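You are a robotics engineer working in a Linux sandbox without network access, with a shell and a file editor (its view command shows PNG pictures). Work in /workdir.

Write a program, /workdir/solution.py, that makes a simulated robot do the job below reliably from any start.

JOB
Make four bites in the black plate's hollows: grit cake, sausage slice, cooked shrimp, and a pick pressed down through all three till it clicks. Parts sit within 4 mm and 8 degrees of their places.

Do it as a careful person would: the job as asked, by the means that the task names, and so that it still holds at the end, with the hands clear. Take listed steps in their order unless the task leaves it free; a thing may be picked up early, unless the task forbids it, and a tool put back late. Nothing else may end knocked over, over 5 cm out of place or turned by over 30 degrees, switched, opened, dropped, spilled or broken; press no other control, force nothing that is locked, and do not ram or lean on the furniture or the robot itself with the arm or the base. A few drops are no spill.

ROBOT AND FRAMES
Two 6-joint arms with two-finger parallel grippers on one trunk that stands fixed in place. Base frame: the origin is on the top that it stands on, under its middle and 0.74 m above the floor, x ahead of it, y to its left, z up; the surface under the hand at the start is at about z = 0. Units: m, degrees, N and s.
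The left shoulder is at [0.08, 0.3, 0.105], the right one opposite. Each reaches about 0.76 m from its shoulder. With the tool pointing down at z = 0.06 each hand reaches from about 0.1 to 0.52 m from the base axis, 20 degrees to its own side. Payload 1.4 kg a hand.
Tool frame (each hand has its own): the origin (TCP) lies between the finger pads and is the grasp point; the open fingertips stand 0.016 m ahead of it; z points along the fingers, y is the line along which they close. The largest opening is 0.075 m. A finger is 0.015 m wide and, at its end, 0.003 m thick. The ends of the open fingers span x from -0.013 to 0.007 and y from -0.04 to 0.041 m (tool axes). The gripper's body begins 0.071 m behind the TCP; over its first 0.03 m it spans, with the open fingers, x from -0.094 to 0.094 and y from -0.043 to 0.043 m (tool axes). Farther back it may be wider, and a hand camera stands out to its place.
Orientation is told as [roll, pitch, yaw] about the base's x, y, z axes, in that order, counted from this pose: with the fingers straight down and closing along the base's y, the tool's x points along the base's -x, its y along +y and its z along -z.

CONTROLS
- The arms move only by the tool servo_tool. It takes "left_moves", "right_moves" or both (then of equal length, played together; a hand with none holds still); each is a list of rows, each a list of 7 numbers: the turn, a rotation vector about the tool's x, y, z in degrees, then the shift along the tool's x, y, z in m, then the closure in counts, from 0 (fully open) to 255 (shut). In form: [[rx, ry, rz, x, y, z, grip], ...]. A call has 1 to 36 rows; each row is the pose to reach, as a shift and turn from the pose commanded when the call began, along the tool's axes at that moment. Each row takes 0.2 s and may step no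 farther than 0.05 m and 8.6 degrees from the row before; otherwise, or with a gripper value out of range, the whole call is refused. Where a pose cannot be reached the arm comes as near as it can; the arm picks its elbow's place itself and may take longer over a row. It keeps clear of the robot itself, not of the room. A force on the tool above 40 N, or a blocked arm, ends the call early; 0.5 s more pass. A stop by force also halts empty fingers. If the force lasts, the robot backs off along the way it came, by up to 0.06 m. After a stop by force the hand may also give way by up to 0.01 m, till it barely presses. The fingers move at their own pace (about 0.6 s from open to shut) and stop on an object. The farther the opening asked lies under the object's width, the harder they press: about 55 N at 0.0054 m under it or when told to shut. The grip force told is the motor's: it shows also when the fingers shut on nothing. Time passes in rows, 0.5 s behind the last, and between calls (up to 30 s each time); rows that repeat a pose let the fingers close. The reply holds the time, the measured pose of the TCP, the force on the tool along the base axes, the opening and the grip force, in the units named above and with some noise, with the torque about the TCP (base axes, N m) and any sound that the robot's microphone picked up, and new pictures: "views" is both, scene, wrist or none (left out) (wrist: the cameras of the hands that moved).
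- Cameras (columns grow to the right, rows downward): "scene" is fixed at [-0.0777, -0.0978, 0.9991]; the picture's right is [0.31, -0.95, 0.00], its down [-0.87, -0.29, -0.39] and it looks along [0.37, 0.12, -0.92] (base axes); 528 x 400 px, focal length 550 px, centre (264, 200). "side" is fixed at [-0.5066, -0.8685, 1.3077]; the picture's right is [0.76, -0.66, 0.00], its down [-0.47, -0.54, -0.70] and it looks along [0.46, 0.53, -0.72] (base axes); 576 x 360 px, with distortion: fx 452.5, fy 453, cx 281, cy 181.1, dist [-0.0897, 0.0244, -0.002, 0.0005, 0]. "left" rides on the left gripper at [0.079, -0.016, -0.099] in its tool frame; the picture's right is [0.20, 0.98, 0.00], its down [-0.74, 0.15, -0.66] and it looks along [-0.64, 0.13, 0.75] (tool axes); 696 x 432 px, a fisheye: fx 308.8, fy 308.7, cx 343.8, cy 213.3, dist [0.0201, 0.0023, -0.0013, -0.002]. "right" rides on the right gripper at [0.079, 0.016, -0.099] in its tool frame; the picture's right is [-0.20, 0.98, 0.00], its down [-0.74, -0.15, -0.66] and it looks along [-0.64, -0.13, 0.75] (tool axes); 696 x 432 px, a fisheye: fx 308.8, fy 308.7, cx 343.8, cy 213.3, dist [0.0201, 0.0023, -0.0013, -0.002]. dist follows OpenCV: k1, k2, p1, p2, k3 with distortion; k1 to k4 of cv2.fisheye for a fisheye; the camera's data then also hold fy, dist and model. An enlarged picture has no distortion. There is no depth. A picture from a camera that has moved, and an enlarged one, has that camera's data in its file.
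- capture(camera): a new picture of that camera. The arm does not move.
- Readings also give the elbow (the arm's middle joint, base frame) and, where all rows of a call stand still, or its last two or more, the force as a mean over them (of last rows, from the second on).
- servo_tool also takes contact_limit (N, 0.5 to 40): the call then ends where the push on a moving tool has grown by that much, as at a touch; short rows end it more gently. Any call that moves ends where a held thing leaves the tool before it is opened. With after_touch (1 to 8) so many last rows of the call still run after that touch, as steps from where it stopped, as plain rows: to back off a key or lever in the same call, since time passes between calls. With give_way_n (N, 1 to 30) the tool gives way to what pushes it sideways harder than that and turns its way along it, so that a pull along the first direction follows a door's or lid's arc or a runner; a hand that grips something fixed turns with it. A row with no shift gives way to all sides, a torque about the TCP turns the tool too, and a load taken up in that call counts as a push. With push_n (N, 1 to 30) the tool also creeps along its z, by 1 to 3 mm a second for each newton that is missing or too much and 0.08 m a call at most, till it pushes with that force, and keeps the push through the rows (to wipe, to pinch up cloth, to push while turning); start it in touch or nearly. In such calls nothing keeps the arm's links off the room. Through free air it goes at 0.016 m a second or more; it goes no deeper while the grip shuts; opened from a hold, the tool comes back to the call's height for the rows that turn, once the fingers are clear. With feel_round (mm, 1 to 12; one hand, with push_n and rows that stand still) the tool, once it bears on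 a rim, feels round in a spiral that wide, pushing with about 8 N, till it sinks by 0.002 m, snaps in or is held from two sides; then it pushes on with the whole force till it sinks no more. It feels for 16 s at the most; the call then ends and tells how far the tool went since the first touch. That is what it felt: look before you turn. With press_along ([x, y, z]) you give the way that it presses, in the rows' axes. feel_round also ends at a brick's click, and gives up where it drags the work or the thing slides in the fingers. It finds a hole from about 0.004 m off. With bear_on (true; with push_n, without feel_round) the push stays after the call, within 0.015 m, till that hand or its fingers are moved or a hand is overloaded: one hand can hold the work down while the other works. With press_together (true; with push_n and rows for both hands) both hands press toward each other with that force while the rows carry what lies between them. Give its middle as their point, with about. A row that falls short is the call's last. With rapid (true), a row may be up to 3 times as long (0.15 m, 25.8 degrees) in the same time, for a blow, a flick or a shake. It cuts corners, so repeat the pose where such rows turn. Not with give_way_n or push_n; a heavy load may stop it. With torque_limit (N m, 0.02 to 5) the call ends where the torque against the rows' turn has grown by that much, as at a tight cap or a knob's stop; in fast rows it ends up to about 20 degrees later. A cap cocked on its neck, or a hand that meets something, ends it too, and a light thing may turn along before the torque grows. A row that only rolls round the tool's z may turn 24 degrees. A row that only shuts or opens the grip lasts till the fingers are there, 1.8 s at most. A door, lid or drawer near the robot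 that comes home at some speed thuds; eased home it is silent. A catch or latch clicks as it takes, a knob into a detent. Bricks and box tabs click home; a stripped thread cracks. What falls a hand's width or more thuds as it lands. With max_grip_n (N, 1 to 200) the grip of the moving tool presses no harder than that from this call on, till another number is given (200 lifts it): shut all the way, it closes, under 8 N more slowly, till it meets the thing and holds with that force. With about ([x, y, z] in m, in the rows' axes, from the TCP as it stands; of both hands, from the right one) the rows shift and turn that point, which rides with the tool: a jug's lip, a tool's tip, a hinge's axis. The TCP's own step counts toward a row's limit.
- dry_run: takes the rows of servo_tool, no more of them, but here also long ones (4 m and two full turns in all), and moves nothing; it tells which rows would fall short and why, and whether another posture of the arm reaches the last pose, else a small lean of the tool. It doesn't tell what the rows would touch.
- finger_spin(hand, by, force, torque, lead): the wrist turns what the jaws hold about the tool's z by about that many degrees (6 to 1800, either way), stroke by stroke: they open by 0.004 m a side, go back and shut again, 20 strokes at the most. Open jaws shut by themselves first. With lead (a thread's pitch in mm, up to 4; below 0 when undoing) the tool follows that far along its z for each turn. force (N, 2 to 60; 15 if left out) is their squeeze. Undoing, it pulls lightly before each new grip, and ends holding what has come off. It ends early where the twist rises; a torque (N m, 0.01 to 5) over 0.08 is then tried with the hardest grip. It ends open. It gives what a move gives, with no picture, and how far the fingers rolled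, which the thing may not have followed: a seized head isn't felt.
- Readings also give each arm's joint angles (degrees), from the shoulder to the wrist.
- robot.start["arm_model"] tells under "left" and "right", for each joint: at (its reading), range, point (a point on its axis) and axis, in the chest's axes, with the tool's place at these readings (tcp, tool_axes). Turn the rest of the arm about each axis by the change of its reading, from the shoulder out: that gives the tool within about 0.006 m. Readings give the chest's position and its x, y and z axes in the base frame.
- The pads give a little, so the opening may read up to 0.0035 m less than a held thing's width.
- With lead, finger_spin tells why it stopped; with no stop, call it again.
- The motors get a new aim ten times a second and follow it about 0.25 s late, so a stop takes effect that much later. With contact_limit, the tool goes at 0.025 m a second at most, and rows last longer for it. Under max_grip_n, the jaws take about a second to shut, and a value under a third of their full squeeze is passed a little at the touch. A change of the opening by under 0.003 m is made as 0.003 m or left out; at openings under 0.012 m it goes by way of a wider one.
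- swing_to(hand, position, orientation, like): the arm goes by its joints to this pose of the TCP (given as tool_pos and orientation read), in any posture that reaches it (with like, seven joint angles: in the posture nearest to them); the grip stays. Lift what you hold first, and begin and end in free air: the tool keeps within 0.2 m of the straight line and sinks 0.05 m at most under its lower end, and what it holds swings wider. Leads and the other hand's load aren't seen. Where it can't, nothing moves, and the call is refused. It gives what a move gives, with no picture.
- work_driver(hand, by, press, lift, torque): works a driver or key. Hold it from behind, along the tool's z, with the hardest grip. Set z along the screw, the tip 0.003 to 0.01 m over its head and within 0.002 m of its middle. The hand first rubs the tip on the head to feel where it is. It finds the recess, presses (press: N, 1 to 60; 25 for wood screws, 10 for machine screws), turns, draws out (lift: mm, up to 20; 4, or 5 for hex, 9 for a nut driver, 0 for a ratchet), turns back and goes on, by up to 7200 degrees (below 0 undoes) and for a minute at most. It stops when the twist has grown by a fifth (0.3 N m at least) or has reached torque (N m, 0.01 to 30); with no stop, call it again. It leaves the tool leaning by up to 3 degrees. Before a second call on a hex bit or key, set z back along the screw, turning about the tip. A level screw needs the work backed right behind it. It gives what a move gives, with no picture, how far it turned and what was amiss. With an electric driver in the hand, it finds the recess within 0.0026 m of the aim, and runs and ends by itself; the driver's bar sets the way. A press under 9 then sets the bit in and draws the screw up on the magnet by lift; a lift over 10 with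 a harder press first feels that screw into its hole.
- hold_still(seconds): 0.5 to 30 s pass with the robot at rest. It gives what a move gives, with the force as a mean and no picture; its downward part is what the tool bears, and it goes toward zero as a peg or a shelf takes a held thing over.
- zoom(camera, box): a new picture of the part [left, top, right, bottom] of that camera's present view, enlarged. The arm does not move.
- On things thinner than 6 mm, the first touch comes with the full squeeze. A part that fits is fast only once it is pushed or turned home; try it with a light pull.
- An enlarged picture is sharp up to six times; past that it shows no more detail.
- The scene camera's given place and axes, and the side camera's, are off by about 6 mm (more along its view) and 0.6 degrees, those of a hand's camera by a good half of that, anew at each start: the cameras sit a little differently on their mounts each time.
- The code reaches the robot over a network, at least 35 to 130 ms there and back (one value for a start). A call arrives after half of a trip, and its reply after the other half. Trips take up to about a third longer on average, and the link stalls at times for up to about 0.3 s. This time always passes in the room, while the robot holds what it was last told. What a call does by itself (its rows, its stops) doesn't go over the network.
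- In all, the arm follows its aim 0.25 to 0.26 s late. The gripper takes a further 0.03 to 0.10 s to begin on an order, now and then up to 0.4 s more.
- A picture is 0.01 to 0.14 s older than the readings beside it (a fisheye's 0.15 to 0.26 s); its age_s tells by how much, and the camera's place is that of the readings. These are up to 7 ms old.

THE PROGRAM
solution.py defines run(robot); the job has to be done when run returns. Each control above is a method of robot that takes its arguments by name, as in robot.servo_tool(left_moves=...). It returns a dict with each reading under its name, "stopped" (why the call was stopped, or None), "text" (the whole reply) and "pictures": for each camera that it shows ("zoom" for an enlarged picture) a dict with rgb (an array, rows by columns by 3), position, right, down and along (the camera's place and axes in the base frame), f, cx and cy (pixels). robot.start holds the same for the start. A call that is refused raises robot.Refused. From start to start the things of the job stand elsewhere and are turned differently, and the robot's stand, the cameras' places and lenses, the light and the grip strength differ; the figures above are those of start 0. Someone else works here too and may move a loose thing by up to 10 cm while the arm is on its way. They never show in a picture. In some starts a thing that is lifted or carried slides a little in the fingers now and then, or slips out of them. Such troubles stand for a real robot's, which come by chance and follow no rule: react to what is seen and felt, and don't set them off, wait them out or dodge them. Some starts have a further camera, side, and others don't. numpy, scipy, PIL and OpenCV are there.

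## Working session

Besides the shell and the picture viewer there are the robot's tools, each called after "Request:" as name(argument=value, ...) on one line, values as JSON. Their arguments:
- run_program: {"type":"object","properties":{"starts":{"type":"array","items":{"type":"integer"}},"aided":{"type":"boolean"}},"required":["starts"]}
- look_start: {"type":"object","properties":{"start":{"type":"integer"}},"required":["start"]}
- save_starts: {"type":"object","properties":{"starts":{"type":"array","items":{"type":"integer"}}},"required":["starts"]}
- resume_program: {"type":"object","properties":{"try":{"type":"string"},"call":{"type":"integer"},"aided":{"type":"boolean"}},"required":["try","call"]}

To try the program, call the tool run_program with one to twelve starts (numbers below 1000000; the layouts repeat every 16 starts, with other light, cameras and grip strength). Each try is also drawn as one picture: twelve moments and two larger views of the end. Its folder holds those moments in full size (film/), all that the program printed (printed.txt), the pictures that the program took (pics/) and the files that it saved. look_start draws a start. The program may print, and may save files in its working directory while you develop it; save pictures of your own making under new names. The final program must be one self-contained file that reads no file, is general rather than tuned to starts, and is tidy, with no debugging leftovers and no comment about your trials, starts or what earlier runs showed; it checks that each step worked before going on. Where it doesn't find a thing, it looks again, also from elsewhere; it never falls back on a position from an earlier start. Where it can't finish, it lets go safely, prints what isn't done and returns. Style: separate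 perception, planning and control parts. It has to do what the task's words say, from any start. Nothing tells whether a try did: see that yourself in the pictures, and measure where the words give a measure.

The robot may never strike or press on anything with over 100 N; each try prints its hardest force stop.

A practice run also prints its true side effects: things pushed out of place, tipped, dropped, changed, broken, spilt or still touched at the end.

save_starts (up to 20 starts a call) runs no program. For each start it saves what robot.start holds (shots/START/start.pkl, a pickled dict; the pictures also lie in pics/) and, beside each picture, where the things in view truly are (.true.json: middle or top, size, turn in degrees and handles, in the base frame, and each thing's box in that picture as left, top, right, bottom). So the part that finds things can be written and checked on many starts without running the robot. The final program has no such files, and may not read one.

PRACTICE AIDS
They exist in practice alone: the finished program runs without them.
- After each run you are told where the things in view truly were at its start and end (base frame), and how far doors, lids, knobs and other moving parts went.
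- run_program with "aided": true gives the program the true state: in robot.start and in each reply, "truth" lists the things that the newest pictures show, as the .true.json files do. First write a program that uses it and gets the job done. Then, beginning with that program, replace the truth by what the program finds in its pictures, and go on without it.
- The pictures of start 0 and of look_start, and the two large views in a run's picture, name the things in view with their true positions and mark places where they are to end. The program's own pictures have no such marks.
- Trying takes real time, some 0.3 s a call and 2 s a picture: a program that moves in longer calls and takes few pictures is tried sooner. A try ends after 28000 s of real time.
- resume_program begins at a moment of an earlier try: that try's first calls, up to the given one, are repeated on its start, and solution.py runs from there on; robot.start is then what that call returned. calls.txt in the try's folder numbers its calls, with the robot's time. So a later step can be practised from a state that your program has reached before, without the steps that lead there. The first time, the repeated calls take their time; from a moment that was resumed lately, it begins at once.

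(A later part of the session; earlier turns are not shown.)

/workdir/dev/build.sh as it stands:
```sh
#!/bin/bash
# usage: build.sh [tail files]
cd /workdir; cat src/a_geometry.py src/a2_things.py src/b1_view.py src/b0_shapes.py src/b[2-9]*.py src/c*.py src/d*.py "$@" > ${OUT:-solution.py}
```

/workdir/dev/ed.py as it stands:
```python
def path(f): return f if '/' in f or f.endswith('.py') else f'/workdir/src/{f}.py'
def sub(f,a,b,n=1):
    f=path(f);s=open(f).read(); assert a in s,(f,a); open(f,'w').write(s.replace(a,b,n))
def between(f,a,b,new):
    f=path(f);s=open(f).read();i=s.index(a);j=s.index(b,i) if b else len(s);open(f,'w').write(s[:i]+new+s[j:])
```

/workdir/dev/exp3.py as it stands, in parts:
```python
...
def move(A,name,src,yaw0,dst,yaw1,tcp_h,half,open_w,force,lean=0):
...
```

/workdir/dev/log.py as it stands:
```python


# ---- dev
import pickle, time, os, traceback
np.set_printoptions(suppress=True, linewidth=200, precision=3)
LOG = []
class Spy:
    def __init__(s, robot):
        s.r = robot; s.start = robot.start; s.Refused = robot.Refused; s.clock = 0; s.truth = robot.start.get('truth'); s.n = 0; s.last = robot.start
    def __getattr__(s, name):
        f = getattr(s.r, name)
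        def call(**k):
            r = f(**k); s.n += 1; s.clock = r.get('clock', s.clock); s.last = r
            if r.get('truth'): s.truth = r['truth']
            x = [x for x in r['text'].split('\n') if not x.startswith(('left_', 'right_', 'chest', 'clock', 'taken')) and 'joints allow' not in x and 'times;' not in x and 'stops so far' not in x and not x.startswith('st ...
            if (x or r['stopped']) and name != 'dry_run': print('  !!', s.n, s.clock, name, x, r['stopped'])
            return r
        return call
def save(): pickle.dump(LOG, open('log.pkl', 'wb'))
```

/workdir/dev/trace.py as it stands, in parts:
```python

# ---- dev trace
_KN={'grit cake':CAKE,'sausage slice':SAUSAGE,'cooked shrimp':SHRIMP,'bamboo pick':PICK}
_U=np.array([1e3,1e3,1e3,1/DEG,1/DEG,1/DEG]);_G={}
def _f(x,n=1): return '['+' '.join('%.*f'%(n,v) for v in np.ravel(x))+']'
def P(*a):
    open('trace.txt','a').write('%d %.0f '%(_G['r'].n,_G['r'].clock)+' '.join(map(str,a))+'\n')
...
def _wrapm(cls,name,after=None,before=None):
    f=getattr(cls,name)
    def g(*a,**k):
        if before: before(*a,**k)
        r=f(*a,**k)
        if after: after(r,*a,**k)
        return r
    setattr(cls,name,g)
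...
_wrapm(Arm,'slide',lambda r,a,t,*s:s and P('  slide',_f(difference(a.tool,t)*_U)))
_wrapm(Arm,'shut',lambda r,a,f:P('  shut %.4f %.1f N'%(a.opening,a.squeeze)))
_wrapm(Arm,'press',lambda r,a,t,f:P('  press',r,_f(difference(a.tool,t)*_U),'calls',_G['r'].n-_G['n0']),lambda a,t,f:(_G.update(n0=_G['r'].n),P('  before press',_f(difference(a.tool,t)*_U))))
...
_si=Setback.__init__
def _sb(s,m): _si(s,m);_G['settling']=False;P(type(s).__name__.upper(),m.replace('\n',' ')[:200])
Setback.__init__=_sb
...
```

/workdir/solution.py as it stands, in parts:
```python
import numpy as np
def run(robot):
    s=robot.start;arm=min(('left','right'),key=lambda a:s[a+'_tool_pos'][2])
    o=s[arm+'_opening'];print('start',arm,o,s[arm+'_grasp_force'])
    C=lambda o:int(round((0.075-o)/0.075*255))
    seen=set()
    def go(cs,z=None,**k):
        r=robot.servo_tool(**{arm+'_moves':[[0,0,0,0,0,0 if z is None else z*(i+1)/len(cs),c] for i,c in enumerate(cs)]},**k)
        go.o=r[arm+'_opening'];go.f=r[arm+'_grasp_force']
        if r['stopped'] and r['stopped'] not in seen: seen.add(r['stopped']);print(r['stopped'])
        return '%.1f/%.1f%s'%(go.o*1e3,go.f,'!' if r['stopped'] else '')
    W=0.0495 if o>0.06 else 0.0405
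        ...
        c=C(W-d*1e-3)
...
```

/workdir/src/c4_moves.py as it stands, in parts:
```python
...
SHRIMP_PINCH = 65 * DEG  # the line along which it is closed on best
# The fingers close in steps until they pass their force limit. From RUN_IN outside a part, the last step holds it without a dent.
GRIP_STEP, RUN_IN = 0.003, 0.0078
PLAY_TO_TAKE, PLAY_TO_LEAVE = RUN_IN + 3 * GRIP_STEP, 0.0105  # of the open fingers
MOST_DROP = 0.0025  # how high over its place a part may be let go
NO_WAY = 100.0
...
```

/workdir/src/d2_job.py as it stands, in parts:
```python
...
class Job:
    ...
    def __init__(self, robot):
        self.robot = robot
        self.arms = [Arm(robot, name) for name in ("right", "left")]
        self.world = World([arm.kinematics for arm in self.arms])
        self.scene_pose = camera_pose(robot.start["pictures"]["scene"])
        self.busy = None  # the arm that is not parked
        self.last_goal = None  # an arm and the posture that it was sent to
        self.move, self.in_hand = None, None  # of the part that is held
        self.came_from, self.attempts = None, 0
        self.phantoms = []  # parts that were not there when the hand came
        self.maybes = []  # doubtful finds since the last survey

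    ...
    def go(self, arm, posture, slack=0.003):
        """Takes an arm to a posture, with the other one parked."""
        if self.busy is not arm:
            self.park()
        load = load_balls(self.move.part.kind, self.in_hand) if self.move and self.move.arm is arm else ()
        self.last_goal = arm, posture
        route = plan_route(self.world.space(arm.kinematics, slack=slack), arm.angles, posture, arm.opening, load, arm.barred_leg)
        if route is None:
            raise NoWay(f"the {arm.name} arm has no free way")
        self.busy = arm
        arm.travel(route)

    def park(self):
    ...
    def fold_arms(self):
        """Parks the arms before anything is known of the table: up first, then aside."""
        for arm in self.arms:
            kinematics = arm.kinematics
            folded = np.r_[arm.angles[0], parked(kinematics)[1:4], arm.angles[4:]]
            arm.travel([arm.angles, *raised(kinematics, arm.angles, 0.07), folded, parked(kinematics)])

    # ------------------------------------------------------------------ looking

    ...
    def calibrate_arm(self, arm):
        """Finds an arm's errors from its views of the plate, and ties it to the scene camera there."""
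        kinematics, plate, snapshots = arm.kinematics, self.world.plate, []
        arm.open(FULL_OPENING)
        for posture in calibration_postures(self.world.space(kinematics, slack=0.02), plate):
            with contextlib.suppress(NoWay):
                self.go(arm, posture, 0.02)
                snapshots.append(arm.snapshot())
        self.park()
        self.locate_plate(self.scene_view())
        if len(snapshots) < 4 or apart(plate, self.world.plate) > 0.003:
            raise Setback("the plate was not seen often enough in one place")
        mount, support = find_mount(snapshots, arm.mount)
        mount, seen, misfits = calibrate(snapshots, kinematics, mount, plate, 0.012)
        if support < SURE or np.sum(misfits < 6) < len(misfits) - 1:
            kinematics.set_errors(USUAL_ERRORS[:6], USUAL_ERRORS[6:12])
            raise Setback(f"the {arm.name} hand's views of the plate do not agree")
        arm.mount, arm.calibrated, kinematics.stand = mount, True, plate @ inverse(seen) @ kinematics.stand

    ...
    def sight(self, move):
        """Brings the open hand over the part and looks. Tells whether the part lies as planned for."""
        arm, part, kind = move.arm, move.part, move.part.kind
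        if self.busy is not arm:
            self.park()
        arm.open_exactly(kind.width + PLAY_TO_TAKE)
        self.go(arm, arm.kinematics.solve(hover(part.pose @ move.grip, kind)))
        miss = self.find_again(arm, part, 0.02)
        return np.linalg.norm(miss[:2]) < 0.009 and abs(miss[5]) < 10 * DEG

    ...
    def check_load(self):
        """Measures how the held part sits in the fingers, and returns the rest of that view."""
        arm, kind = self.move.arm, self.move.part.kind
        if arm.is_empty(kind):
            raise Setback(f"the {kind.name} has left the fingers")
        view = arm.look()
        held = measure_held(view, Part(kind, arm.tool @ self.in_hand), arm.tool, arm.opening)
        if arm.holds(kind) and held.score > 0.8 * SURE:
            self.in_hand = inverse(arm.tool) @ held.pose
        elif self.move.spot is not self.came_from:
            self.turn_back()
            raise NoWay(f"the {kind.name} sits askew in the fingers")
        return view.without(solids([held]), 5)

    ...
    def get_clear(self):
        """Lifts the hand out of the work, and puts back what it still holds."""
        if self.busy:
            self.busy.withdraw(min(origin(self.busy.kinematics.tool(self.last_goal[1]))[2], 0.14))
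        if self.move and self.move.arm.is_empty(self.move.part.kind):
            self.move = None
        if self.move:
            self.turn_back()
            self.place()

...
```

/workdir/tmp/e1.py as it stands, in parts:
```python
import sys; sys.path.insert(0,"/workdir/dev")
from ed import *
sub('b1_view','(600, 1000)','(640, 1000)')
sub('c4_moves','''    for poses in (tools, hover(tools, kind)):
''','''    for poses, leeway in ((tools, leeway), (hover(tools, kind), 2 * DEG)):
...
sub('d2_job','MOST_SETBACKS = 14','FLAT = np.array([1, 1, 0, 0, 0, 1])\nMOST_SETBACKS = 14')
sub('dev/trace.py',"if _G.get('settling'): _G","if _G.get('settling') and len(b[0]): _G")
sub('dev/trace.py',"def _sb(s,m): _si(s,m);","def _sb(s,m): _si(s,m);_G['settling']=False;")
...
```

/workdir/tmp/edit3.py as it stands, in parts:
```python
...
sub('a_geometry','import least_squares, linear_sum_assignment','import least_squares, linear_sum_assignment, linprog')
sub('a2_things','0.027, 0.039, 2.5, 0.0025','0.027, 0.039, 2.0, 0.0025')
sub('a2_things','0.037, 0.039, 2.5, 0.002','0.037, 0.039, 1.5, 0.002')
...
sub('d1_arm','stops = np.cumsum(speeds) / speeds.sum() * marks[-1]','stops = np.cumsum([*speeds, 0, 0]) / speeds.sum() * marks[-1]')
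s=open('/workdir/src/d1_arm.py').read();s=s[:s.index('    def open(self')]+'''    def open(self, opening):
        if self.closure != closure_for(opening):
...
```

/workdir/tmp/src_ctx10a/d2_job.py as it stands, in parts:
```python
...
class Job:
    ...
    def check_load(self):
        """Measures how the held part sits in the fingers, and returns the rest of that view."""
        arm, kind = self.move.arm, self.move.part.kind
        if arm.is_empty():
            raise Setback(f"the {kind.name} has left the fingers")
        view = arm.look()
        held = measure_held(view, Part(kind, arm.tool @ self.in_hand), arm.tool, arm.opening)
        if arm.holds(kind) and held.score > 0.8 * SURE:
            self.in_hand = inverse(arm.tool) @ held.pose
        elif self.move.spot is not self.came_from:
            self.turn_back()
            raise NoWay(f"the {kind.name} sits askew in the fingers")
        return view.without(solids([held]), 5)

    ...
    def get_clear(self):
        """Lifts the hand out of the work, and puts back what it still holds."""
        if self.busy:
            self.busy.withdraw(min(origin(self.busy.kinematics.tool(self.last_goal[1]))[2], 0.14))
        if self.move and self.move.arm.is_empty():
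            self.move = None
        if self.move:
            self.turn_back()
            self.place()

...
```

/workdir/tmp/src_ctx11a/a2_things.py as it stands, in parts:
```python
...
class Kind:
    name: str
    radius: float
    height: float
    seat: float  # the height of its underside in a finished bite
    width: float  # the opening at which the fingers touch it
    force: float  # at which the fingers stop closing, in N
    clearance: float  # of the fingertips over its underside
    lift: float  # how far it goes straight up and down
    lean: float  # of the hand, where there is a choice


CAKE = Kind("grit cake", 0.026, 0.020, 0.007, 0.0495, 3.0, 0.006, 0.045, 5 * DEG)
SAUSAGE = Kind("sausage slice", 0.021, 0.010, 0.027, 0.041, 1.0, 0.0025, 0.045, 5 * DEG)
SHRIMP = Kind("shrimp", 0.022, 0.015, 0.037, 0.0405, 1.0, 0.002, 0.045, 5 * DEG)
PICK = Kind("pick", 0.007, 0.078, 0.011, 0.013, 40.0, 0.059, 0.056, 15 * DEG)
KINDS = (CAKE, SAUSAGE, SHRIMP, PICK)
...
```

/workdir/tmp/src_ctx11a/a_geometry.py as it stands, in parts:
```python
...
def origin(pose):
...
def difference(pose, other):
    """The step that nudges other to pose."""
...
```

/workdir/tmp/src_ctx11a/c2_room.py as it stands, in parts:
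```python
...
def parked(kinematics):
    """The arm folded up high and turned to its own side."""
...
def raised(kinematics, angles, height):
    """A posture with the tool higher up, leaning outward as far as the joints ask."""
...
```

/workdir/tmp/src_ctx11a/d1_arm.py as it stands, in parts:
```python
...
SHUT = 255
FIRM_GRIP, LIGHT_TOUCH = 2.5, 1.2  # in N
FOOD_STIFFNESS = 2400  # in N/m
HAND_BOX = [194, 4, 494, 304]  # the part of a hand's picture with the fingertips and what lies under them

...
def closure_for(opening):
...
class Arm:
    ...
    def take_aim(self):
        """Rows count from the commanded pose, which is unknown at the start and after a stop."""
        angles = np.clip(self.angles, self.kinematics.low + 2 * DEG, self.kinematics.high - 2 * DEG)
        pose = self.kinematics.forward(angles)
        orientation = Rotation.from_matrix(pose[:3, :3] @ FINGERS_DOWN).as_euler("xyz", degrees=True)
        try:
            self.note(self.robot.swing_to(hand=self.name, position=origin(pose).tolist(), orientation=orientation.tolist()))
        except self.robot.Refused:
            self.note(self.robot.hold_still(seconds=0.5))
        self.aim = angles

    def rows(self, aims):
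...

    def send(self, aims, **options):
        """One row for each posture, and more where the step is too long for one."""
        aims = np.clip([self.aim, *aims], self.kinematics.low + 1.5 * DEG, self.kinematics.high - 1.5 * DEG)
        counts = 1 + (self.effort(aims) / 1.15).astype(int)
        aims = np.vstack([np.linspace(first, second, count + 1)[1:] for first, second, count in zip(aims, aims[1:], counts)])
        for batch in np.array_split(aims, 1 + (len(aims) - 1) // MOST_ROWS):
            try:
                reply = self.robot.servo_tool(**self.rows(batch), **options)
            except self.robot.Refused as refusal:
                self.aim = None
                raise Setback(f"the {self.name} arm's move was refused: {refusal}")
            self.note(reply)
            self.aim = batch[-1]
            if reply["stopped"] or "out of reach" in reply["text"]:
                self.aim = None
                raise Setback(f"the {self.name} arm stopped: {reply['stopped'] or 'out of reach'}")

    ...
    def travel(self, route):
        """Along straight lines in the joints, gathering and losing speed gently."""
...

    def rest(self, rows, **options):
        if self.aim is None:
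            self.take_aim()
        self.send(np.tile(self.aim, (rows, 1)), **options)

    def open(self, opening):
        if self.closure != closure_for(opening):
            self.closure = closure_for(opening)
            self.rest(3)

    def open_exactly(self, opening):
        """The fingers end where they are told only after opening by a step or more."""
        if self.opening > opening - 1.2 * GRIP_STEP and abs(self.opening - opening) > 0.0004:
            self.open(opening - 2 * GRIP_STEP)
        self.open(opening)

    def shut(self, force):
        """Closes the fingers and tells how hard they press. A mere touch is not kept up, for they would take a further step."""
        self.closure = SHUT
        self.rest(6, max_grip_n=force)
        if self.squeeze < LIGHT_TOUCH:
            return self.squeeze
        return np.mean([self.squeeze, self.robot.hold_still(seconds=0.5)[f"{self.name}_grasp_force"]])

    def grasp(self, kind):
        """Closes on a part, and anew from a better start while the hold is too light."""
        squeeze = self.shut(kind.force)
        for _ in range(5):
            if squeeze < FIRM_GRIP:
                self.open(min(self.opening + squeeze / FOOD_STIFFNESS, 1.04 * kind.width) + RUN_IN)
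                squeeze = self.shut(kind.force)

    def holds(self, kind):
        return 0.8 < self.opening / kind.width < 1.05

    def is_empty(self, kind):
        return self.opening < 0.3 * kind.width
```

```bash
cd /workdir && cp -r src tmp/src_ctx12a && cat dev/ed.py && cat > tmp/e.py <<'EOF'
import sys; sys.path.insert(0,"/workdir/dev")
from ed import *
between('a2_things','    force: float  # at which','    clearance:','''    force: float  # with which it is held, in N
    stiffness: float  # between the fingers, in N/m
''')
sub('a2_things','0.0495, 3.0,','0.0495, 3.4, 900,')
sub('a2_things','0.041, 1.0,','0.0414, 3.2, 2400,')
sub('a2_things','0.0405, 1.0,','0.0405, 3.2, 2000,')
sub('a2_things','0.013, 40.0,','0.013, 40.0, 10000,')
between('c4_moves','# The fingers close in steps','MOST_DROP','''PLAY_TO_TAKE, PLAY_TO_LEAVE = 0.015, 0.0105  # of the open fingers
''')
sub('d1_arm','''FIRM_GRIP, LIGHT_TOUCH = 2.5, 1.2  # in N
FOOD_STIFFNESS = 2400  # in N/m
''','''GRIP_STEP = 0.003  # the least that the opening can change by
FIRM_GRIP, LIGHT_TOUCH = 2.4, 0.9  # in N
''')
s=open('/workdir/src/d1_arm.py').read()
i=s.index('    def rest(self, rows')
s=s[:i]+'''    def open(self, opening):
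        if self.aim is None:
            self.take_aim()
        if self.closure != closure_for(opening):
            self.closure = closure_for(opening)
            self.send([self.aim] * 2)

    def shut(self, opening):
        """Closes to a set opening, which bounds the force. The robot may take a soft part's give for its loss and stop."""
        with contextlib.suppress(Setback):
            self.open(opening)
        self.squeeze = np.mean([self.squeeze, self.robot.hold_still(seconds=0.5)[f"{self.name}_grasp_force"]])

    def grasp(self, kind):
        """Closes on a part, and anew a little farther while the hold is too light."""
        opening = kind.width - kind.force / kind.stiffness
        self.shut(opening)
        for _ in range(3):
            if self.squeeze < FIRM_GRIP:
                opening -= (kind.force - self.squeeze) / kind.stiffness
                self.open(opening + 2 * GRIP_STEP)
                self.shut(opening)

    def holds(self, kind):
        return self.squeeze > LIGHT_TOUCH and 0.8 < self.opening / kind.width < 1.08

    def is_empty(self):
        """A slack hold is tightened by a step; empty fingers then still feel nothing."""
        if self.squeeze < LIGHT_TOUCH:
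            self.shut(self.opening - GRIP_STEP)
        return self.squeeze < LIGHT_TOUCH
'''
s=s.replace("def send(self, aims, **options):","def send(self, aims):").replace("servo_tool(**self.rows(batch), **options)","servo_tool(**self.rows(batch))")
s=s.replace('"""Rows count from the commanded pose, which is unknown at the start and after a stop."""','"""Rows count from the commanded pose, which is unknown at the start and after a stop of either arm."""')
open('/workdir/src/d1_arm.py','w').write(s)
sub('d2_job','arm.open_exactly(','arm.open(')
sub('d2_job','arm.is_empty(kind)','arm.is_empty()')
sub('d2_job','self.move.arm.is_empty(self.move.part.kind)','self.move.arm.is_empty()')
sub('d2_job','''            self.busy = None

    def shun''','''            self.busy.aim, self.busy = None, None

    def shun''')
sub('d2_job','''            arm.travel([arm.angles, *raised(kinematics, arm.angles, 0.07), folded, parked(kinematics)])
''','''            arm.travel([arm.angles, *raised(kinematics, arm.angles, 0.07), folded, parked(kinematics)])
            arm.aim = None
''')
EOF
python tmp/e.py; cat src/a2_things.py | sed -n 1,24p; sed -n 1,12p src/c4_moves.py; grep -n "RUN_IN\|GRIP_STEP\|\.rest(" src/*
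```

```text
def path(f): return f if '/' in f or f.endswith('.py') else f'/workdir/src/{f}.py'
def sub(f,a,b,n=1):
    f=path(f);s=open(f).read(); assert a in s,(f,a); open(f,'w').write(s.replace(a,b,n))
def between(f,a,b,new):
    f=path(f);s=open(f).read();i=s.index(a);j=s.index(b,i) if b else len(s);open(f,'w').write(s[:i]+new+s[j:])


@dataclass(frozen=True)
class Kind:
    name: str
    radius: float
    height: float
    seat: float  # the height of its underside in a finished bite
    width: float  # the opening at which the fingers touch it
    force: float  # with which it is held, in N
    stiffness: float  # between the fingers, in N/m
    clearance: float  # of the fingertips over its underside
    lift: float  # how far it goes straight up and down
    lean: float  # of the hand, where there is a choice


CAKE = Kind("grit cake", 0.026, 0.020, 0.007, 0.0495, 3.4, 900, 0.006, 0.045, 5 * DEG)
SAUSAGE = Kind("sausage slice", 0.021, 0.010, 0.027, 0.0414, 3.2, 2400, 0.0025, 0.045, 5 * DEG)
SHRIMP = Kind("shrimp", 0.022, 0.015, 0.037, 0.0405, 3.2, 2000, 0.002, 0.045, 5 * DEG)
PICK = Kind("pick", 0.007, 0.078, 0.011, 0.013, 40.0, 10000, 0.059, 0.056, 15 * DEG)
KINDS = (CAKE, SAUSAGE, SHRIMP, PICK)

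# The recipe card's steps: which part goes into which hollows, counted from the left.
STEPS = [(CAKE, (0, 1, 2, 3)), *[(kind, hollows) for hollows in ((0,), (1, 2, 3)) for kind in KINDS[1:]]]


# The hand leans about the line along which it closes; in tight spots that line is canted a little as well.
LEANS, CANTS = DEG * np.transpose([(lean, 0) for lean in (-35, -28, -20, -10, 0, 7, 15, 22, 29, 35, 40, 44, 48)]
                                  + [(lean, cant) for lean in (-35, 39, 44) for cant in (-6, 6)])
SPINS = np.arange(0, 360, 5) * DEG
SHRIMP_PINCH = 65 * DEG  # the line along which it is closed on best
PLAY_TO_TAKE, PLAY_TO_LEAVE = 0.015, 0.0105  # of the open fingers
MOST_DROP = 0.0025  # how high over its place a part may be let go
NO_WAY = 100.0

# An arm takes a part with the tool at grip, in the part's frame; it goes to a hollow, or first to a spot on the table.
src/d1_arm.py:11:GRIP_STEP = 0.003  # the least that the opening can change by
src/d1_arm.py:223:                self.open(opening + 2 * GRIP_STEP)
src/d1_arm.py:232:            self.shut(self.opening - GRIP_STEP)
```

```bash
cd /workdir && cat > tmp/e.py <<'EOF'
import sys; sys.path.insert(0,"/workdir/dev")
from ed import *
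sub('d2_job','self.busy.aim, self.busy = None, None','self.busy = None')
sub('d2_job','''folded, parked(kinematics)])
            arm.aim = None
''','''folded, parked(kinematics)])
''')
sub('d2_job','''        if self.busy is not arm:
            self.park()
        load =''','''        if self.busy is not arm:
            self.park()
            arm.aim = None
        load =''')
sub('dev/trace.py',"_wrapm(Arm,'shut',lambda r,a,f:P('  shut %.4f %.1f N'%(a.opening,a.squeeze)))","_wrapm(Arm,'shut',lambda r,a,f:P('  shut %.4f %.1f N asked %.4f'%(a.opening,a.squeeze,f),'stop' if a.aim is None else ''))\n_wrapm(Arm,'take_aim',lambda r,a:origin(a.tool)[2]<0.1 and P('  take aim',_f(difference(a.tool,_G['t0'])*_U)),lambda a:_G.update(t0=a.tool))")
sub('dev/trace.py',"def _sb(s,m): _si(s,m);_G['settling']=False;P(","def _sb(s,m): _si(s,m);_G['settling']=False;sys._getframe(3).f_code.co_name=='shut' or P(")
sub('dev/trace.py',"# ---- dev trace\n","# ---- dev trace\nimport sys\n")
EOF
python tmp/e.py; dev/build.sh dev/log.py dev/trace.py; python -c "
import solution"; cat runs/041_start11/solution.py | sed -n '/# ---- near/,$p' | head -60; ls dev
```

```text
build.sh
ed.py
exp2.py
exp3.py
exp_head.py
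kin.py
lib.py
log.py
show.py
trace.py
u.py
```

Request:
run_program(starts=[4,20,36,12,10,22,23,24,25,30,32,35], aided=true)

```text
start 4: the program ran to its end; ended at 850 s after 583 calls; force stops 0; side effects: none; picture: runs/052_start4/film.png
truly, at the start (base frame, m): long stoneware plate middle [0.293, -0.161, 0.006], turned -91.0 degrees; grit cake middle [0.462, 0.164, 0.01], turned 90.0 degrees; sausage slice middle [0.093, 0.03, 0.005], turned 29.0 degrees; cooked shrimp middle [0.463, -0.081, 0.011], turned -85.0 degrees; grit cake middle [0.079, -0.107, 0.01], turned -98.0 degrees; sausage slice middle [0.336, 0.057, 0.005], turned 68.0 degrees; cooked shrimp middle [0.458, -0.159, 0.011], turned 5.0 degrees; grit cake middle [0.607, 0.098, 0.01], turned 66.0 degrees; sausage slice middle [0.256, -0.571, 0.005], turned 0.0 degrees; cooked shrimp middle [0.451, -0.235, 0.011], turned 120.0 degrees; grit cake middle [0.34, 0.175, 0.01], turned -27.0 degrees; sausage slice middle [0.615, -0.477, 0.005], turned 44.0 degrees; cooked shrimp middle [0.444, -0.313, 0.011], turned -165.0 degrees; bamboo pick middle [0.319, -0.491, 0.044], turned -101.0 degrees; bamboo pick middle [0.364, -0.5, 0.044], turned -101.0 degrees; bamboo pick middle [0.409, -0.509, 0.044], turned -101.0 degrees
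truly, at the end (base frame, m): long stoneware plate middle [0.293, -0.161, 0.006], turned -91.0 degrees; grit cake middle [0.295, -0.045, 0.017], turned 58.0 degrees; sausage slice middle [0.291, -0.202, 0.032], turned -28.0 degrees; cooked shrimp middle [0.292, -0.202, 0.044], turned 29.0 degrees; grit cake middle [0.289, -0.278, 0.017], turned -91.0 degrees; sausage slice middle [0.295, -0.045, 0.032], turned 66.0 degrees; cooked shrimp middle [0.294, -0.124, 0.044], turned 27.0 degrees; grit cake middle [0.292, -0.202, 0.017], turned 53.0 degrees; sausage slice middle [0.289, -0.278, 0.032], turned 66.0 degrees; cooked shrimp middle [0.289, -0.278, 0.044], turned 28.0 degrees; grit cake middle [0.294, -0.124, 0.017], turned -65.0 degrees; sausage slice middle [0.293, -0.124, 0.032], turned 17.0 degrees; cooked shrimp middle [0.293, -0.045, 0.044], turned 28.0 degrees; bamboo pick middle [0.292, -0.202, 0.05], turned -47.0 degrees; bamboo pick middle [0.294, -0.124, 0.05], turned -23.0 degrees; bamboo pick middle [0.295, -0.045, 0.05], turned -27.0 degrees
tool [] stopped in row 1 (right hand): the held thing left the tool; the commanded pose is now the measured one
Setback: the fingers did not get round a sausage slice.
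  !! 344 508.7 servo_tool [] stopped in row 2 (right hand): the held thing left the tool; the commanded pose is now the measured one
  !! 350 515.1 servo_tool [] stopped in row 5 (right hand): the held thing left the tool; the commanded pose is now the measured one
Setback: the right arm stopped: stopped in row 5 (right hand): the held thing left the tool; the commanded pose is now the measured one.
  !! 358 525.8 servo_tool [] stopped in row 3 (right hand): the held thing left the tool; the commanded pose is now the measured one
Setback: the right arm stopped: stopped in row 3 (right hand): the held thing left the tool; the commanded pose is now the measured one.
  !! 365 534.3 servo_tool [] stopped in row 3 (right hand): the held thing left the tool; the commanded pose is now the measured one
Setback: the right arm stopped: stopped in row 3 (right hand): the held thing left the tool; the commanded pose is now the measured one.
  !! 366 535.4 swing_to ['stopped (right hand): the held thing left the tool; the commanded pose is now the measured one'] stopped (right hand): the held thing left the tool; the commanded pose is now the measured one
  !! 367 537.0 servo_tool [] stopped in row 3 (right hand): the held thing left the tool; the commanded pose is now the measured one
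  !! 371 540.7 servo_tool [] stopped in row 3 (right hand): the held thing left the tool; the commanded pose is now the measured one
Setback: the right arm stopped: stopped in row 3 (right hand): the held thing left the tool; the commanded pose is now the measured one.
  !! 410 588.6 servo_tool [] stopped in row 2 (right hand): the held thing left the tool; the commanded pose is now the measured one
  !! 432 622.6 servo_tool [] stopped in row 2 (right hand): the held thing left the tool; the commanded pose is now the measured one
  !! 458 662.0 servo_tool [] stopped in row 2 (right hand): the held thing left the tool; the commanded pose is now the measured one
  !! 482 699.1 servo_tool [] stopped in row 2 (right hand): the held thing left the tool; the commanded pose is now the measured one
  !! 518 754.2 servo_tool ['heard: snap'] None
  !! 544 793.3 servo_tool ['heard: snap'] None
  !! 571 834.9 servo_tool ['heard: snap'] None
Bite 1: done.
Bite 2: done.
Bite 3: done.
Bite 4: done.
calls 583 clock 846.9 real 1327 cpu 45

start 20: the program ran to its end; ended at 857 s after 566 calls; force stops 0; side effects: none; picture: runs/052_start20/film.png
truly, at the start (base frame, m): long stoneware plate middle [0.293, -0.161, 0.006], turned -91.0 degrees; grit cake middle [0.462, 0.164, 0.01], turned 90.0 degrees; sausage slice middle [0.093, 0.03, 0.005], turned 29.0 degrees; cooked shrimp middle [0.463, -0.081, 0.011], turned -85.0 degrees; grit cake middle [0.079, -0.107, 0.01], turned -98.0 degrees; sausage slice middle [0.336, 0.057, 0.005], turned 68.0 degrees; cooked shrimp middle [0.458, -0.159, 0.011], turned 5.0 degrees; grit cake middle [0.607, 0.098, 0.01], turned 66.0 degrees; sausage slice middle [0.256, -0.571, 0.005], turned 0.0 degrees; cooked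 shrimp middle [0.451, -0.235, 0.011], turned 120.0 degrees; grit cake middle [0.34, 0.175, 0.01], turned -27.0 degrees; sausage slice middle [0.615, -0.477, 0.005], turned 44.0 degrees; cooked shrimp middle [0.444, -0.313, 0.011], turned -165.0 degrees; bamboo pick middle [0.319, -0.491, 0.044], turned -101.0 degrees; bamboo pick middle [0.364, -0.5, 0.044], turned -101.0 degrees; bamboo pick middle [0.409, -0.509, 0.044], turned -101.0 degrees
truly, at the end (base frame, m): long stoneware plate middle [0.293, -0.161, 0.006], turned -91.0 degrees; grit cake middle [0.296, -0.045, 0.017], turned 58.0 degrees; sausage slice middle [0.294, -0.202, 0.032], turned 84.0 degrees; cooked shrimp middle [0.296, -0.202, 0.044], turned 30.0 degrees; grit cake middle [0.288, -0.278, 0.017], turned -116.0 degrees; sausage slice middle [0.296, -0.045, 0.032], turned 60.0 degrees; cooked shrimp middle [0.294, -0.125, 0.044], turned 27.0 degrees; grit cake middle [0.293, -0.202, 0.017], turned 54.0 degrees; sausage slice middle [0.289, -0.279, 0.032], turned 67.0 degrees; cooked shrimp middle [0.289, -0.279, 0.044], turned 26.0 degrees; grit cake middle [0.292, -0.124, 0.017], turned -71.0 degrees; sausage slice middle [0.292, -0.123, 0.032], turned 53.0 degrees; cooked shrimp middle [0.295, -0.045, 0.044], turned 27.0 degrees; bamboo pick middle [0.292, -0.124, 0.05], turned -35.0 degrees; bamboo pick middle [0.288, -0.278, 0.05], turned -64.0 degrees; bamboo pick middle [0.296, -0.045, 0.05], turned -28.0 degrees
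  !! 87 122.2 servo_tool [] stopped in row 2 (left hand): the held thing left the tool; the commanded pose is now the measured one
  !! 146 214.9 servo_tool [] stopped in row 2 (right hand): the held thing left the tool; the commanded pose is now the measured one
  !! 179 269.3 servo_tool [] stopped in row 2 (left hand): the held thing left the tool; the commanded pose is now the measured one
  !! 242 371.9 servo_tool [] stopped in row 2 (right hand): the held thing left the tool; the commanded pose is now the measured one
  !! 288 449.2 servo_tool ['heard: snap'] None
  !! 323 501.9 servo_tool [] stopped in row 2 (right hand): the held thing left the tool; the commanded pose is now the measured one
  !! 351 543.0 servo_tool [] stopped in row 2 (right hand): the held thing left the tool; the commanded pose is now the measured one
  !! 378 586.7 servo_tool [] stopped in row 2 (right hand): the held thing left the tool; the commanded pose is now the measured one
  !! 407 630.1 servo_tool [] stopped in row 2 (right hand): the held thing left the tool; the commanded pose is now the measured one
  !! 432 665.6 servo_tool [] stopped in row 2 (right hand): the held thing left the tool; the commanded pose is now the measured one
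  !! 454 694.5 servo_tool [] stopped in row 2 (right hand): the held thing left the tool; the commanded pose is now the measured one
  !! 496 757.1 servo_tool ['heard: snap'] None
  !! 525 799.2 servo_tool ['heard: snap'] None
  !! 554 842.8 servo_tool ['heard: snap'] None
Bite 1: done.
Bite 2: done.
Bite 3: done.
Bite 4: done.
calls 566 clock 854.4 real 1349 cpu 32

start 36: the program ran to its end; ended at 1408 s after 1129 calls; force stops 0; side effects: bite sausage1 broken; bite sausage3 broken; picture: runs/052_start36/film.png
truly, at the start (base frame, m): long stoneware plate middle [0.293, -0.161, 0.006], turned -91.0 degrees; grit cake middle [0.462, 0.164, 0.01], turned 90.0 degrees; sausage slice middle [0.093, 0.03, 0.005], turned 29.0 degrees; cooked shrimp middle [0.463, -0.081, 0.011], turned -85.0 degrees; grit cake middle [0.079, -0.107, 0.01], turned -98.0 degrees; sausage slice middle [0.336, 0.057, 0.005], turned 68.0 degrees; cooked shrimp middle [0.458, -0.159, 0.011], turned 5.0 degrees; grit cake middle [0.607, 0.098, 0.01], turned 66.0 degrees; sausage slice middle [0.256, -0.571, 0.005], turned 0.0 degrees; cooked shrimp middle [0.451, -0.235, 0.011], turned 120.0 degrees; grit cake middle [0.34, 0.175, 0.01], turned -27.0 degrees; sausage slice middle [0.615, -0.477, 0.005], turned 44.0 degrees; cooked shrimp middle [0.444, -0.313, 0.011], turned -165.0 degrees; bamboo pick middle [0.319, -0.491, 0.044], turned -101.0 degrees; bamboo pick middle [0.364, -0.5, 0.044], turned -101.0 degrees; bamboo pick middle [0.409, -0.509, 0.044], turned -101.0 degrees
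truly, at the end (base frame, m): long stoneware plate middle [0.293, -0.161, 0.006], turned -91.0 degrees; grit cake middle [0.294, -0.045, 0.017], turned 60.0 degrees; sausage slice middle [0.295, -0.044, 0.032], turned -174.0 degrees; cooked shrimp middle [0.292, -0.278, 0.044], turned 28.0 degrees; grit cake middle [0.289, -0.279, 0.017], turned -113.0 degrees; sausage slice middle [0.292, -0.201, 0.032], turned -30.0 degrees; cooked shrimp middle [0.293, -0.202, 0.044], turned 27.0 degrees; grit cake middle [0.292, -0.201, 0.017], turned 46.0 degrees; sausage slice middle [0.289, -0.279, 0.032], turned 26.0 degrees; cooked shrimp middle [0.294, -0.124, 0.044], turned 27.0 degrees; grit cake middle [0.294, -0.122, 0.017], turned -62.0 degrees; sausage slice middle [0.294, -0.122, 0.032], turned 152.0 degrees; cooked shrimp middle [0.295, -0.045, 0.044], turned 27.0 degrees; bamboo pick middle [0.294, -0.045, 0.05], turned -85.0 degrees; bamboo pick middle [0.294, -0.122, 0.05], turned -62.0 degrees; bamboo pick middle [0.292, -0.201, 0.05], turned -21.0 degrees
is now the measured one
  !! 186 215.8 servo_tool [] stopped in row 2 (left hand): the held thing left the tool; the commanded pose is now the measured one
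  !! 210 249.8 servo_tool [] stopped in row 1 (left hand): the held thing left the tool; the commanded pose is now the measured one
  !! 248 311.0 servo_tool [] stopped in row 10 (right hand): the held thing left the tool; the commanded pose is now the measured one
Setback: the right arm stopped: stopped in row 10 (right hand): the held thing left the tool; the commanded pose is now the measured one.
  !! 361 444.2 servo_tool [] stopped in row 2 (left hand): the held thing left the tool; the commanded pose is now the measured one
  !! 397 500.0 servo_tool [] stopped in row 2 (right hand): the held thing left the tool; the commanded pose is now the measured one
  !! 437 574.9 servo_tool [] stopped in row 2 (right hand): the held thing left the tool; the commanded pose is now the measured one
  !! 460 613.3 servo_tool [] stopped in row 2 (right hand): the held thing left the tool; the commanded pose is now the measured one
  !! 503 686.6 servo_tool ['heard: snap'] None
  !! 517 709.4 servo_tool [] stopped in row 2 (right hand): the held thing left the tool; the commanded pose is now the measured one
  !! 574 789.0 servo_tool [] stopped in row 2 (right hand): the held thing left the tool; the commanded pose is now the measured one
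  !! 597 824.3 servo_tool [] stopped in row 1 (right hand): the held thing left the tool; the commanded pose is now the measured one
  !! 639 889.6 servo_tool [] stopped in row 2 (left hand): the held thing left the tool; the commanded pose is now the measured one
  !! 679 956.0 servo_tool [] stopped in row 2 (left hand): the held thing left the tool; the commanded pose is now the measured one
Setback: a sausage slice is no longer where it was.
  !! 950 1131.9 servo_tool [] stopped in row 2 (right hand): the held thing left the tool; the commanded pose is now the measured one
  !! 977 1172.1 servo_tool [] stopped in row 2 (right hand): the held thing left the tool; the commanded pose is now the measured one
  !! 1006 1218.6 servo_tool [] stopped in row 1 (right hand): the held thing left the tool; the commanded pose is now the measured one
  !! 1049 1286.3 servo_tool ['heard: snap'] None
  !! 1076 1326.6 servo_tool ['heard: snap'] None
  !! 1117 1393.3 servo_tool ['heard: snap'] None
Bite 1: done.
Bite 2: done.
Bite 3: done.
Bite 4: done.
calls 1129 clock 1405.7 real 2225 cpu 97

start 12: the program ran to its end; ended at 898 s after 622 calls; force stops 0; side effects: bite shrimp3 broken; picture: runs/052_start12/film.png
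truly, at the start (base frame, m): long stoneware plate middle [0.201, 0.051, 0.006], turned 122.0 degrees; grit cake middle [0.201, 0.282, 0.01], turned -52.0 degrees; sausage slice middle [0.524, 0.362, 0.005], turned 37.0 degrees; cooked shrimp middle [0.445, 0.225, 0.011], turned -82.0 degrees; grit cake middle [0.4, 0.477, 0.01], turned -151.0 degrees; sausage slice middle [0.282, 0.459, 0.005], turned 41.0 degrees; cooked shrimp middle [0.444, 0.147, 0.011], turned 8.0 degrees; grit cake middle [0.376, 0.344, 0.01], turned 67.0 degrees; sausage slice middle [0.528, -0.187, 0.005], turned -36.0 degrees; cooked shrimp middle [0.44, 0.07, 0.011], turned 123.0 degrees; grit cake middle [0.601, 0.357, 0.01], turned -169.0 degrees; sausage slice middle [0.172, -0.156, 0.005], turned -130.0 degrees; cooked shrimp middle [0.437, -0.008, 0.011], turned -162.0 degrees; bamboo pick middle [0.311, -0.186, 0.044], turned -89.0 degrees; bamboo pick middle [0.357, -0.186, 0.044], turned -89.0 degrees; bamboo pick middle [0.403, -0.185, 0.044], turned -89.0 degrees
truly, at the end (base frame, m): long stoneware plate middle [0.201, 0.051, 0.006], turned 122.0 degrees; grit cake middle [0.221, 0.016, 0.017], turned -150.0 degrees; sausage slice middle [0.18, 0.082, 0.032], turned -84.0 degrees; cooked shrimp middle [0.14, 0.15, 0.044], turned 63.0 degrees; grit cake middle [0.18, 0.082, 0.017], turned 139.0 degrees; sausage slice middle [0.139, 0.151, 0.032], turned -32.0 degrees; cooked shrimp middle [0.261, -0.051, 0.044], turned 61.0 degrees; grit cake middle [0.139, 0.152, 0.017], turned 23.0 degrees; sausage slice middle [0.222, 0.016, 0.032], turned -10.0 degrees; cooked shrimp middle [0.181, 0.081, 0.044], turned 61.0 degrees; grit cake middle [0.261, -0.051, 0.017], turned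 -157.0 degrees; sausage slice middle [0.261, -0.051, 0.032], turned -108.0 degrees; cooked shrimp middle [0.222, 0.016, 0.044], turned 61.0 degrees; bamboo pick middle [0.139, 0.152, 0.05], turned -53.0 degrees; bamboo pick middle [0.221, 0.016, 0.05], turned -47.0 degrees; bamboo pick middle [0.18, 0.082, 0.05], turned -34.0 degrees
  !! 84 120.3 servo_tool [] stopped in row 2 (left hand): the held thing left the tool; the commanded pose is now the measured one
  !! 106 152.0 servo_tool [] stopped in row 2 (left hand): the held thing left the tool; the commanded pose is now the measured one
  !! 157 228.3 servo_tool [] stopped in row 2 (left hand): the held thing left the tool; the commanded pose is now the measured one
  !! 182 265.9 servo_tool [] stopped in row 2 (left hand): the held thing left the tool; the commanded pose is now the measured one
  !! 207 303.0 servo_tool [] stopped in row 2 (left hand): the held thing left the tool; the commanded pose is now the measured one
  !! 270 400.1 servo_tool ['heard: snap'] None
  !! 306 460.7 servo_tool [] stopped in row 2 (right hand): the held thing left the tool; the commanded pose is now the measured one
  !! 359 540.8 servo_tool [] stopped in row 2 (left hand): the held thing left the tool; the commanded pose is now the measured one
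  !! 383 578.3 servo_tool [] stopped in row 2 (left hand): the held thing left the tool; the commanded pose is now the measured one
  !! 404 608.2 servo_tool [] stopped in row 2 (left hand): the held thing left the tool; the commanded pose is now the measured one
  !! 414 618.8 servo_tool [] stopped in row 2 (left hand): the held thing left the tool; the commanded pose is now the measured one
Setback: a shrimp is no longer where it was.
  !! 551 791.7 servo_tool ['heard: snap'] None
  !! 583 841.3 servo_tool ['heard: snap'] None
  !! 610 881.5 servo_tool ['heard: snap'] None
Bite 1: done.
Bite 2: done.
Bite 3: done.
Bite 4: done.
calls 622 clock 895.5 real 1369 cpu 74

start 10: the program ran to its end; ended at 1021 s after 817 calls; force stops 0; side effects: bite sausage1 broken; picture: runs/052_start10/film.png
truly, at the start (base frame, m): long stoneware plate middle [0.312, 0.102, 0.006], turned -91.0 degrees; grit cake middle [0.12, 0.061, 0.01], turned -157.0 degrees; sausage slice middle [0.499, 0.37, 0.005], turned 165.0 degrees; cooked shrimp middle [0.435, 0.238, 0.011], turned -72.0 degrees; grit cake middle [0.608, 0.382, 0.01], turned -63.0 degrees; sausage slice middle [0.373, 0.441, 0.005], turned 173.0 degrees; cooked shrimp middle [0.448, 0.161, 0.011], turned 18.0 degrees; grit cake middle [0.207, 0.198, 0.01], turned -53.0 degrees; sausage slice middle [0.137, -0.172, 0.005], turned 26.0 degrees; cooked shrimp middle [0.458, 0.085, 0.011], turned 133.0 degrees; grit cake middle [0.305, 0.363, 0.01], turned -21.0 degrees; sausage slice middle [0.182, -0.04, 0.005], turned 154.0 degrees; cooked shrimp middle [0.469, 0.008, 0.011], turned -152.0 degrees; bamboo pick middle [0.36, -0.175, 0.044], turned -79.0 degrees; bamboo pick middle [0.405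, -0.166, 0.044], turned -79.0 degrees; bamboo pick middle [0.45, -0.157, 0.044], turned -79.0 degrees
truly, at the end (base frame, m): long stoneware plate middle [0.312, 0.102, 0.006], turned -91.0 degrees; grit cake middle [0.31, -0.015, 0.017], turned 167.0 degrees; sausage slice middle [0.314, 0.219, 0.032], turned 148.0 degrees; cooked shrimp middle [0.312, 0.141, 0.044], turned 28.0 degrees; grit cake middle [0.313, 0.219, 0.017], turned -33.0 degrees; sausage slice middle [0.314, 0.141, 0.032], turned -163.0 degrees; cooked shrimp middle [0.353, 0.115, 0.017], turned -46.0 degrees; grit cake middle [0.311, 0.063, 0.017], turned -81.0 degrees; sausage slice middle [0.311, -0.015, 0.032], turned 38.0 degrees; cooked shrimp middle [0.314, 0.218, 0.044], turned 28.0 degrees; grit cake middle [0.313, 0.141, 0.017], turned -43.0 degrees; sausage slice middle [0.311, 0.063, 0.032], turned -178.0 degrees; cooked shrimp middle [0.469, 0.008, 0.011], turned -152.0 degrees; bamboo pick middle [0.313, 0.219, 0.05], turned -37.0 degrees; bamboo pick middle [0.405, -0.165, 0.044], turned -79.0 degrees; bamboo pick middle [0.45, -0.157, 0.044], turned -79.0 degrees
ow the measured one
  !! 303 449.1 servo_tool [] stopped in row 2 (left hand): the held thing left the tool; the commanded pose is now the measured one
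Setback: the left arm stopped: stopped in row 2 (left hand): the held thing left the tool; the commanded pose is now the measured one.
  !! 310 459.2 servo_tool [] stopped in row 3 (left hand): the held thing left the tool; the commanded pose is now the measured one
Setback: the left arm stopped: stopped in row 3 (left hand): the held thing left the tool; the commanded pose is now the measured one.
  !! 318 474.2 servo_tool [] stopped in row 3 (left hand): the held thing left the tool; the commanded pose is now the measured one
Setback: the left arm stopped: stopped in row 3 (left hand): the held thing left the tool; the commanded pose is now the measured one.
  !! 319 475.3 swing_to ['stopped (left hand): the held thing left the tool; the commanded pose is now the measured one'] stopped (left hand): the held thing left the tool; the commanded pose is now the measured one
  !! 357 522.5 servo_tool [] stopped in row 2 (right hand): the held thing left the tool; the commanded pose is now the measured one
  !! 397 581.3 servo_tool [] stopped in row 6 (left hand): the held thing left the tool; the commanded pose is now the measured one
Setback: the left arm stopped: stopped in row 6 (left hand): the held thing left the tool; the commanded pose is now the measured one.
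  !! 403 592.8 servo_tool [] stopped in row 25 (left hand): the held thing left the tool; the commanded pose is now the measured one
Setback: the left arm stopped: stopped in row 25 (left hand): the held thing left the tool; the commanded pose is now the measured one.
  !! 532 706.6 servo_tool [] stopped in row 2 (left hand): the held thing left the tool; the commanded pose is now the measured one
  !! 538 713.3 servo_tool [] stopped in row 7 (left hand): the held thing left the tool; the commanded pose is now the measured one
Setback: the left arm stopped: stopped in row 7 (left hand): the held thing left the tool; the commanded pose is now the measured one.
  !! 676 857.2 servo_tool [] stopped in row 2 (left hand): the held thing left the tool; the commanded pose is now the measured one
Setback: a shrimp is no longer where it was.
Setback: a shrimp is no longer where it was.
Bite 1: done.
Bite 2: not done, it lacks: pick.
Bite 3: not done, it lacks: shrimp, pick.
Bite 4: not done, it lacks: shrimp, pick.
calls 817 clock 1020.5 real 1503 cpu 139

start 22: the program ran to its end; ended at 1389 s after 1287 calls; force stops 0; side effects: bite sausage1 broken; bite shrimp3 broken; picture: runs/052_start22/film.png
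truly, at the start (base frame, m): long stoneware plate middle [0.323, 0.121, 0.006], turned -87.0 degrees; grit cake middle [0.352, 0.468, 0.01], turned -82.0 degrees; sausage slice middle [0.211, 0.14, 0.005], turned 175.0 degrees; cooked shrimp middle [0.446, 0.221, 0.011], turned -76.0 degrees; grit cake middle [0.513, 0.355, 0.01], turned 136.0 degrees; sausage slice middle [0.427, 0.53, 0.005], turned 27.0 degrees; cooked shrimp middle [0.452, 0.143, 0.011], turned 14.0 degrees; grit cake middle [0.181, 0.289, 0.01], turned 118.0 degrees; sausage slice middle [0.171, 0.039, 0.005], turned -54.0 degrees; cooked shrimp middle [0.457, 0.067, 0.011], turned 129.0 degrees; grit cake middle [0.393, 0.385, 0.01], turned 123.0 degrees; sausage slice middle [0.161, -0.149, 0.005], turned -114.0 degrees; cooked shrimp middle [0.462, -0.011, 0.011], turned -156.0 degrees; bamboo pick middle [0.305, -0.151, 0.044], turned -75.0 degrees; bamboo pick middle [0.349, -0.139, 0.044], turned -75.0 degrees; bamboo pick middle [0.393, -0.127, 0.044], turned -75.0 degrees
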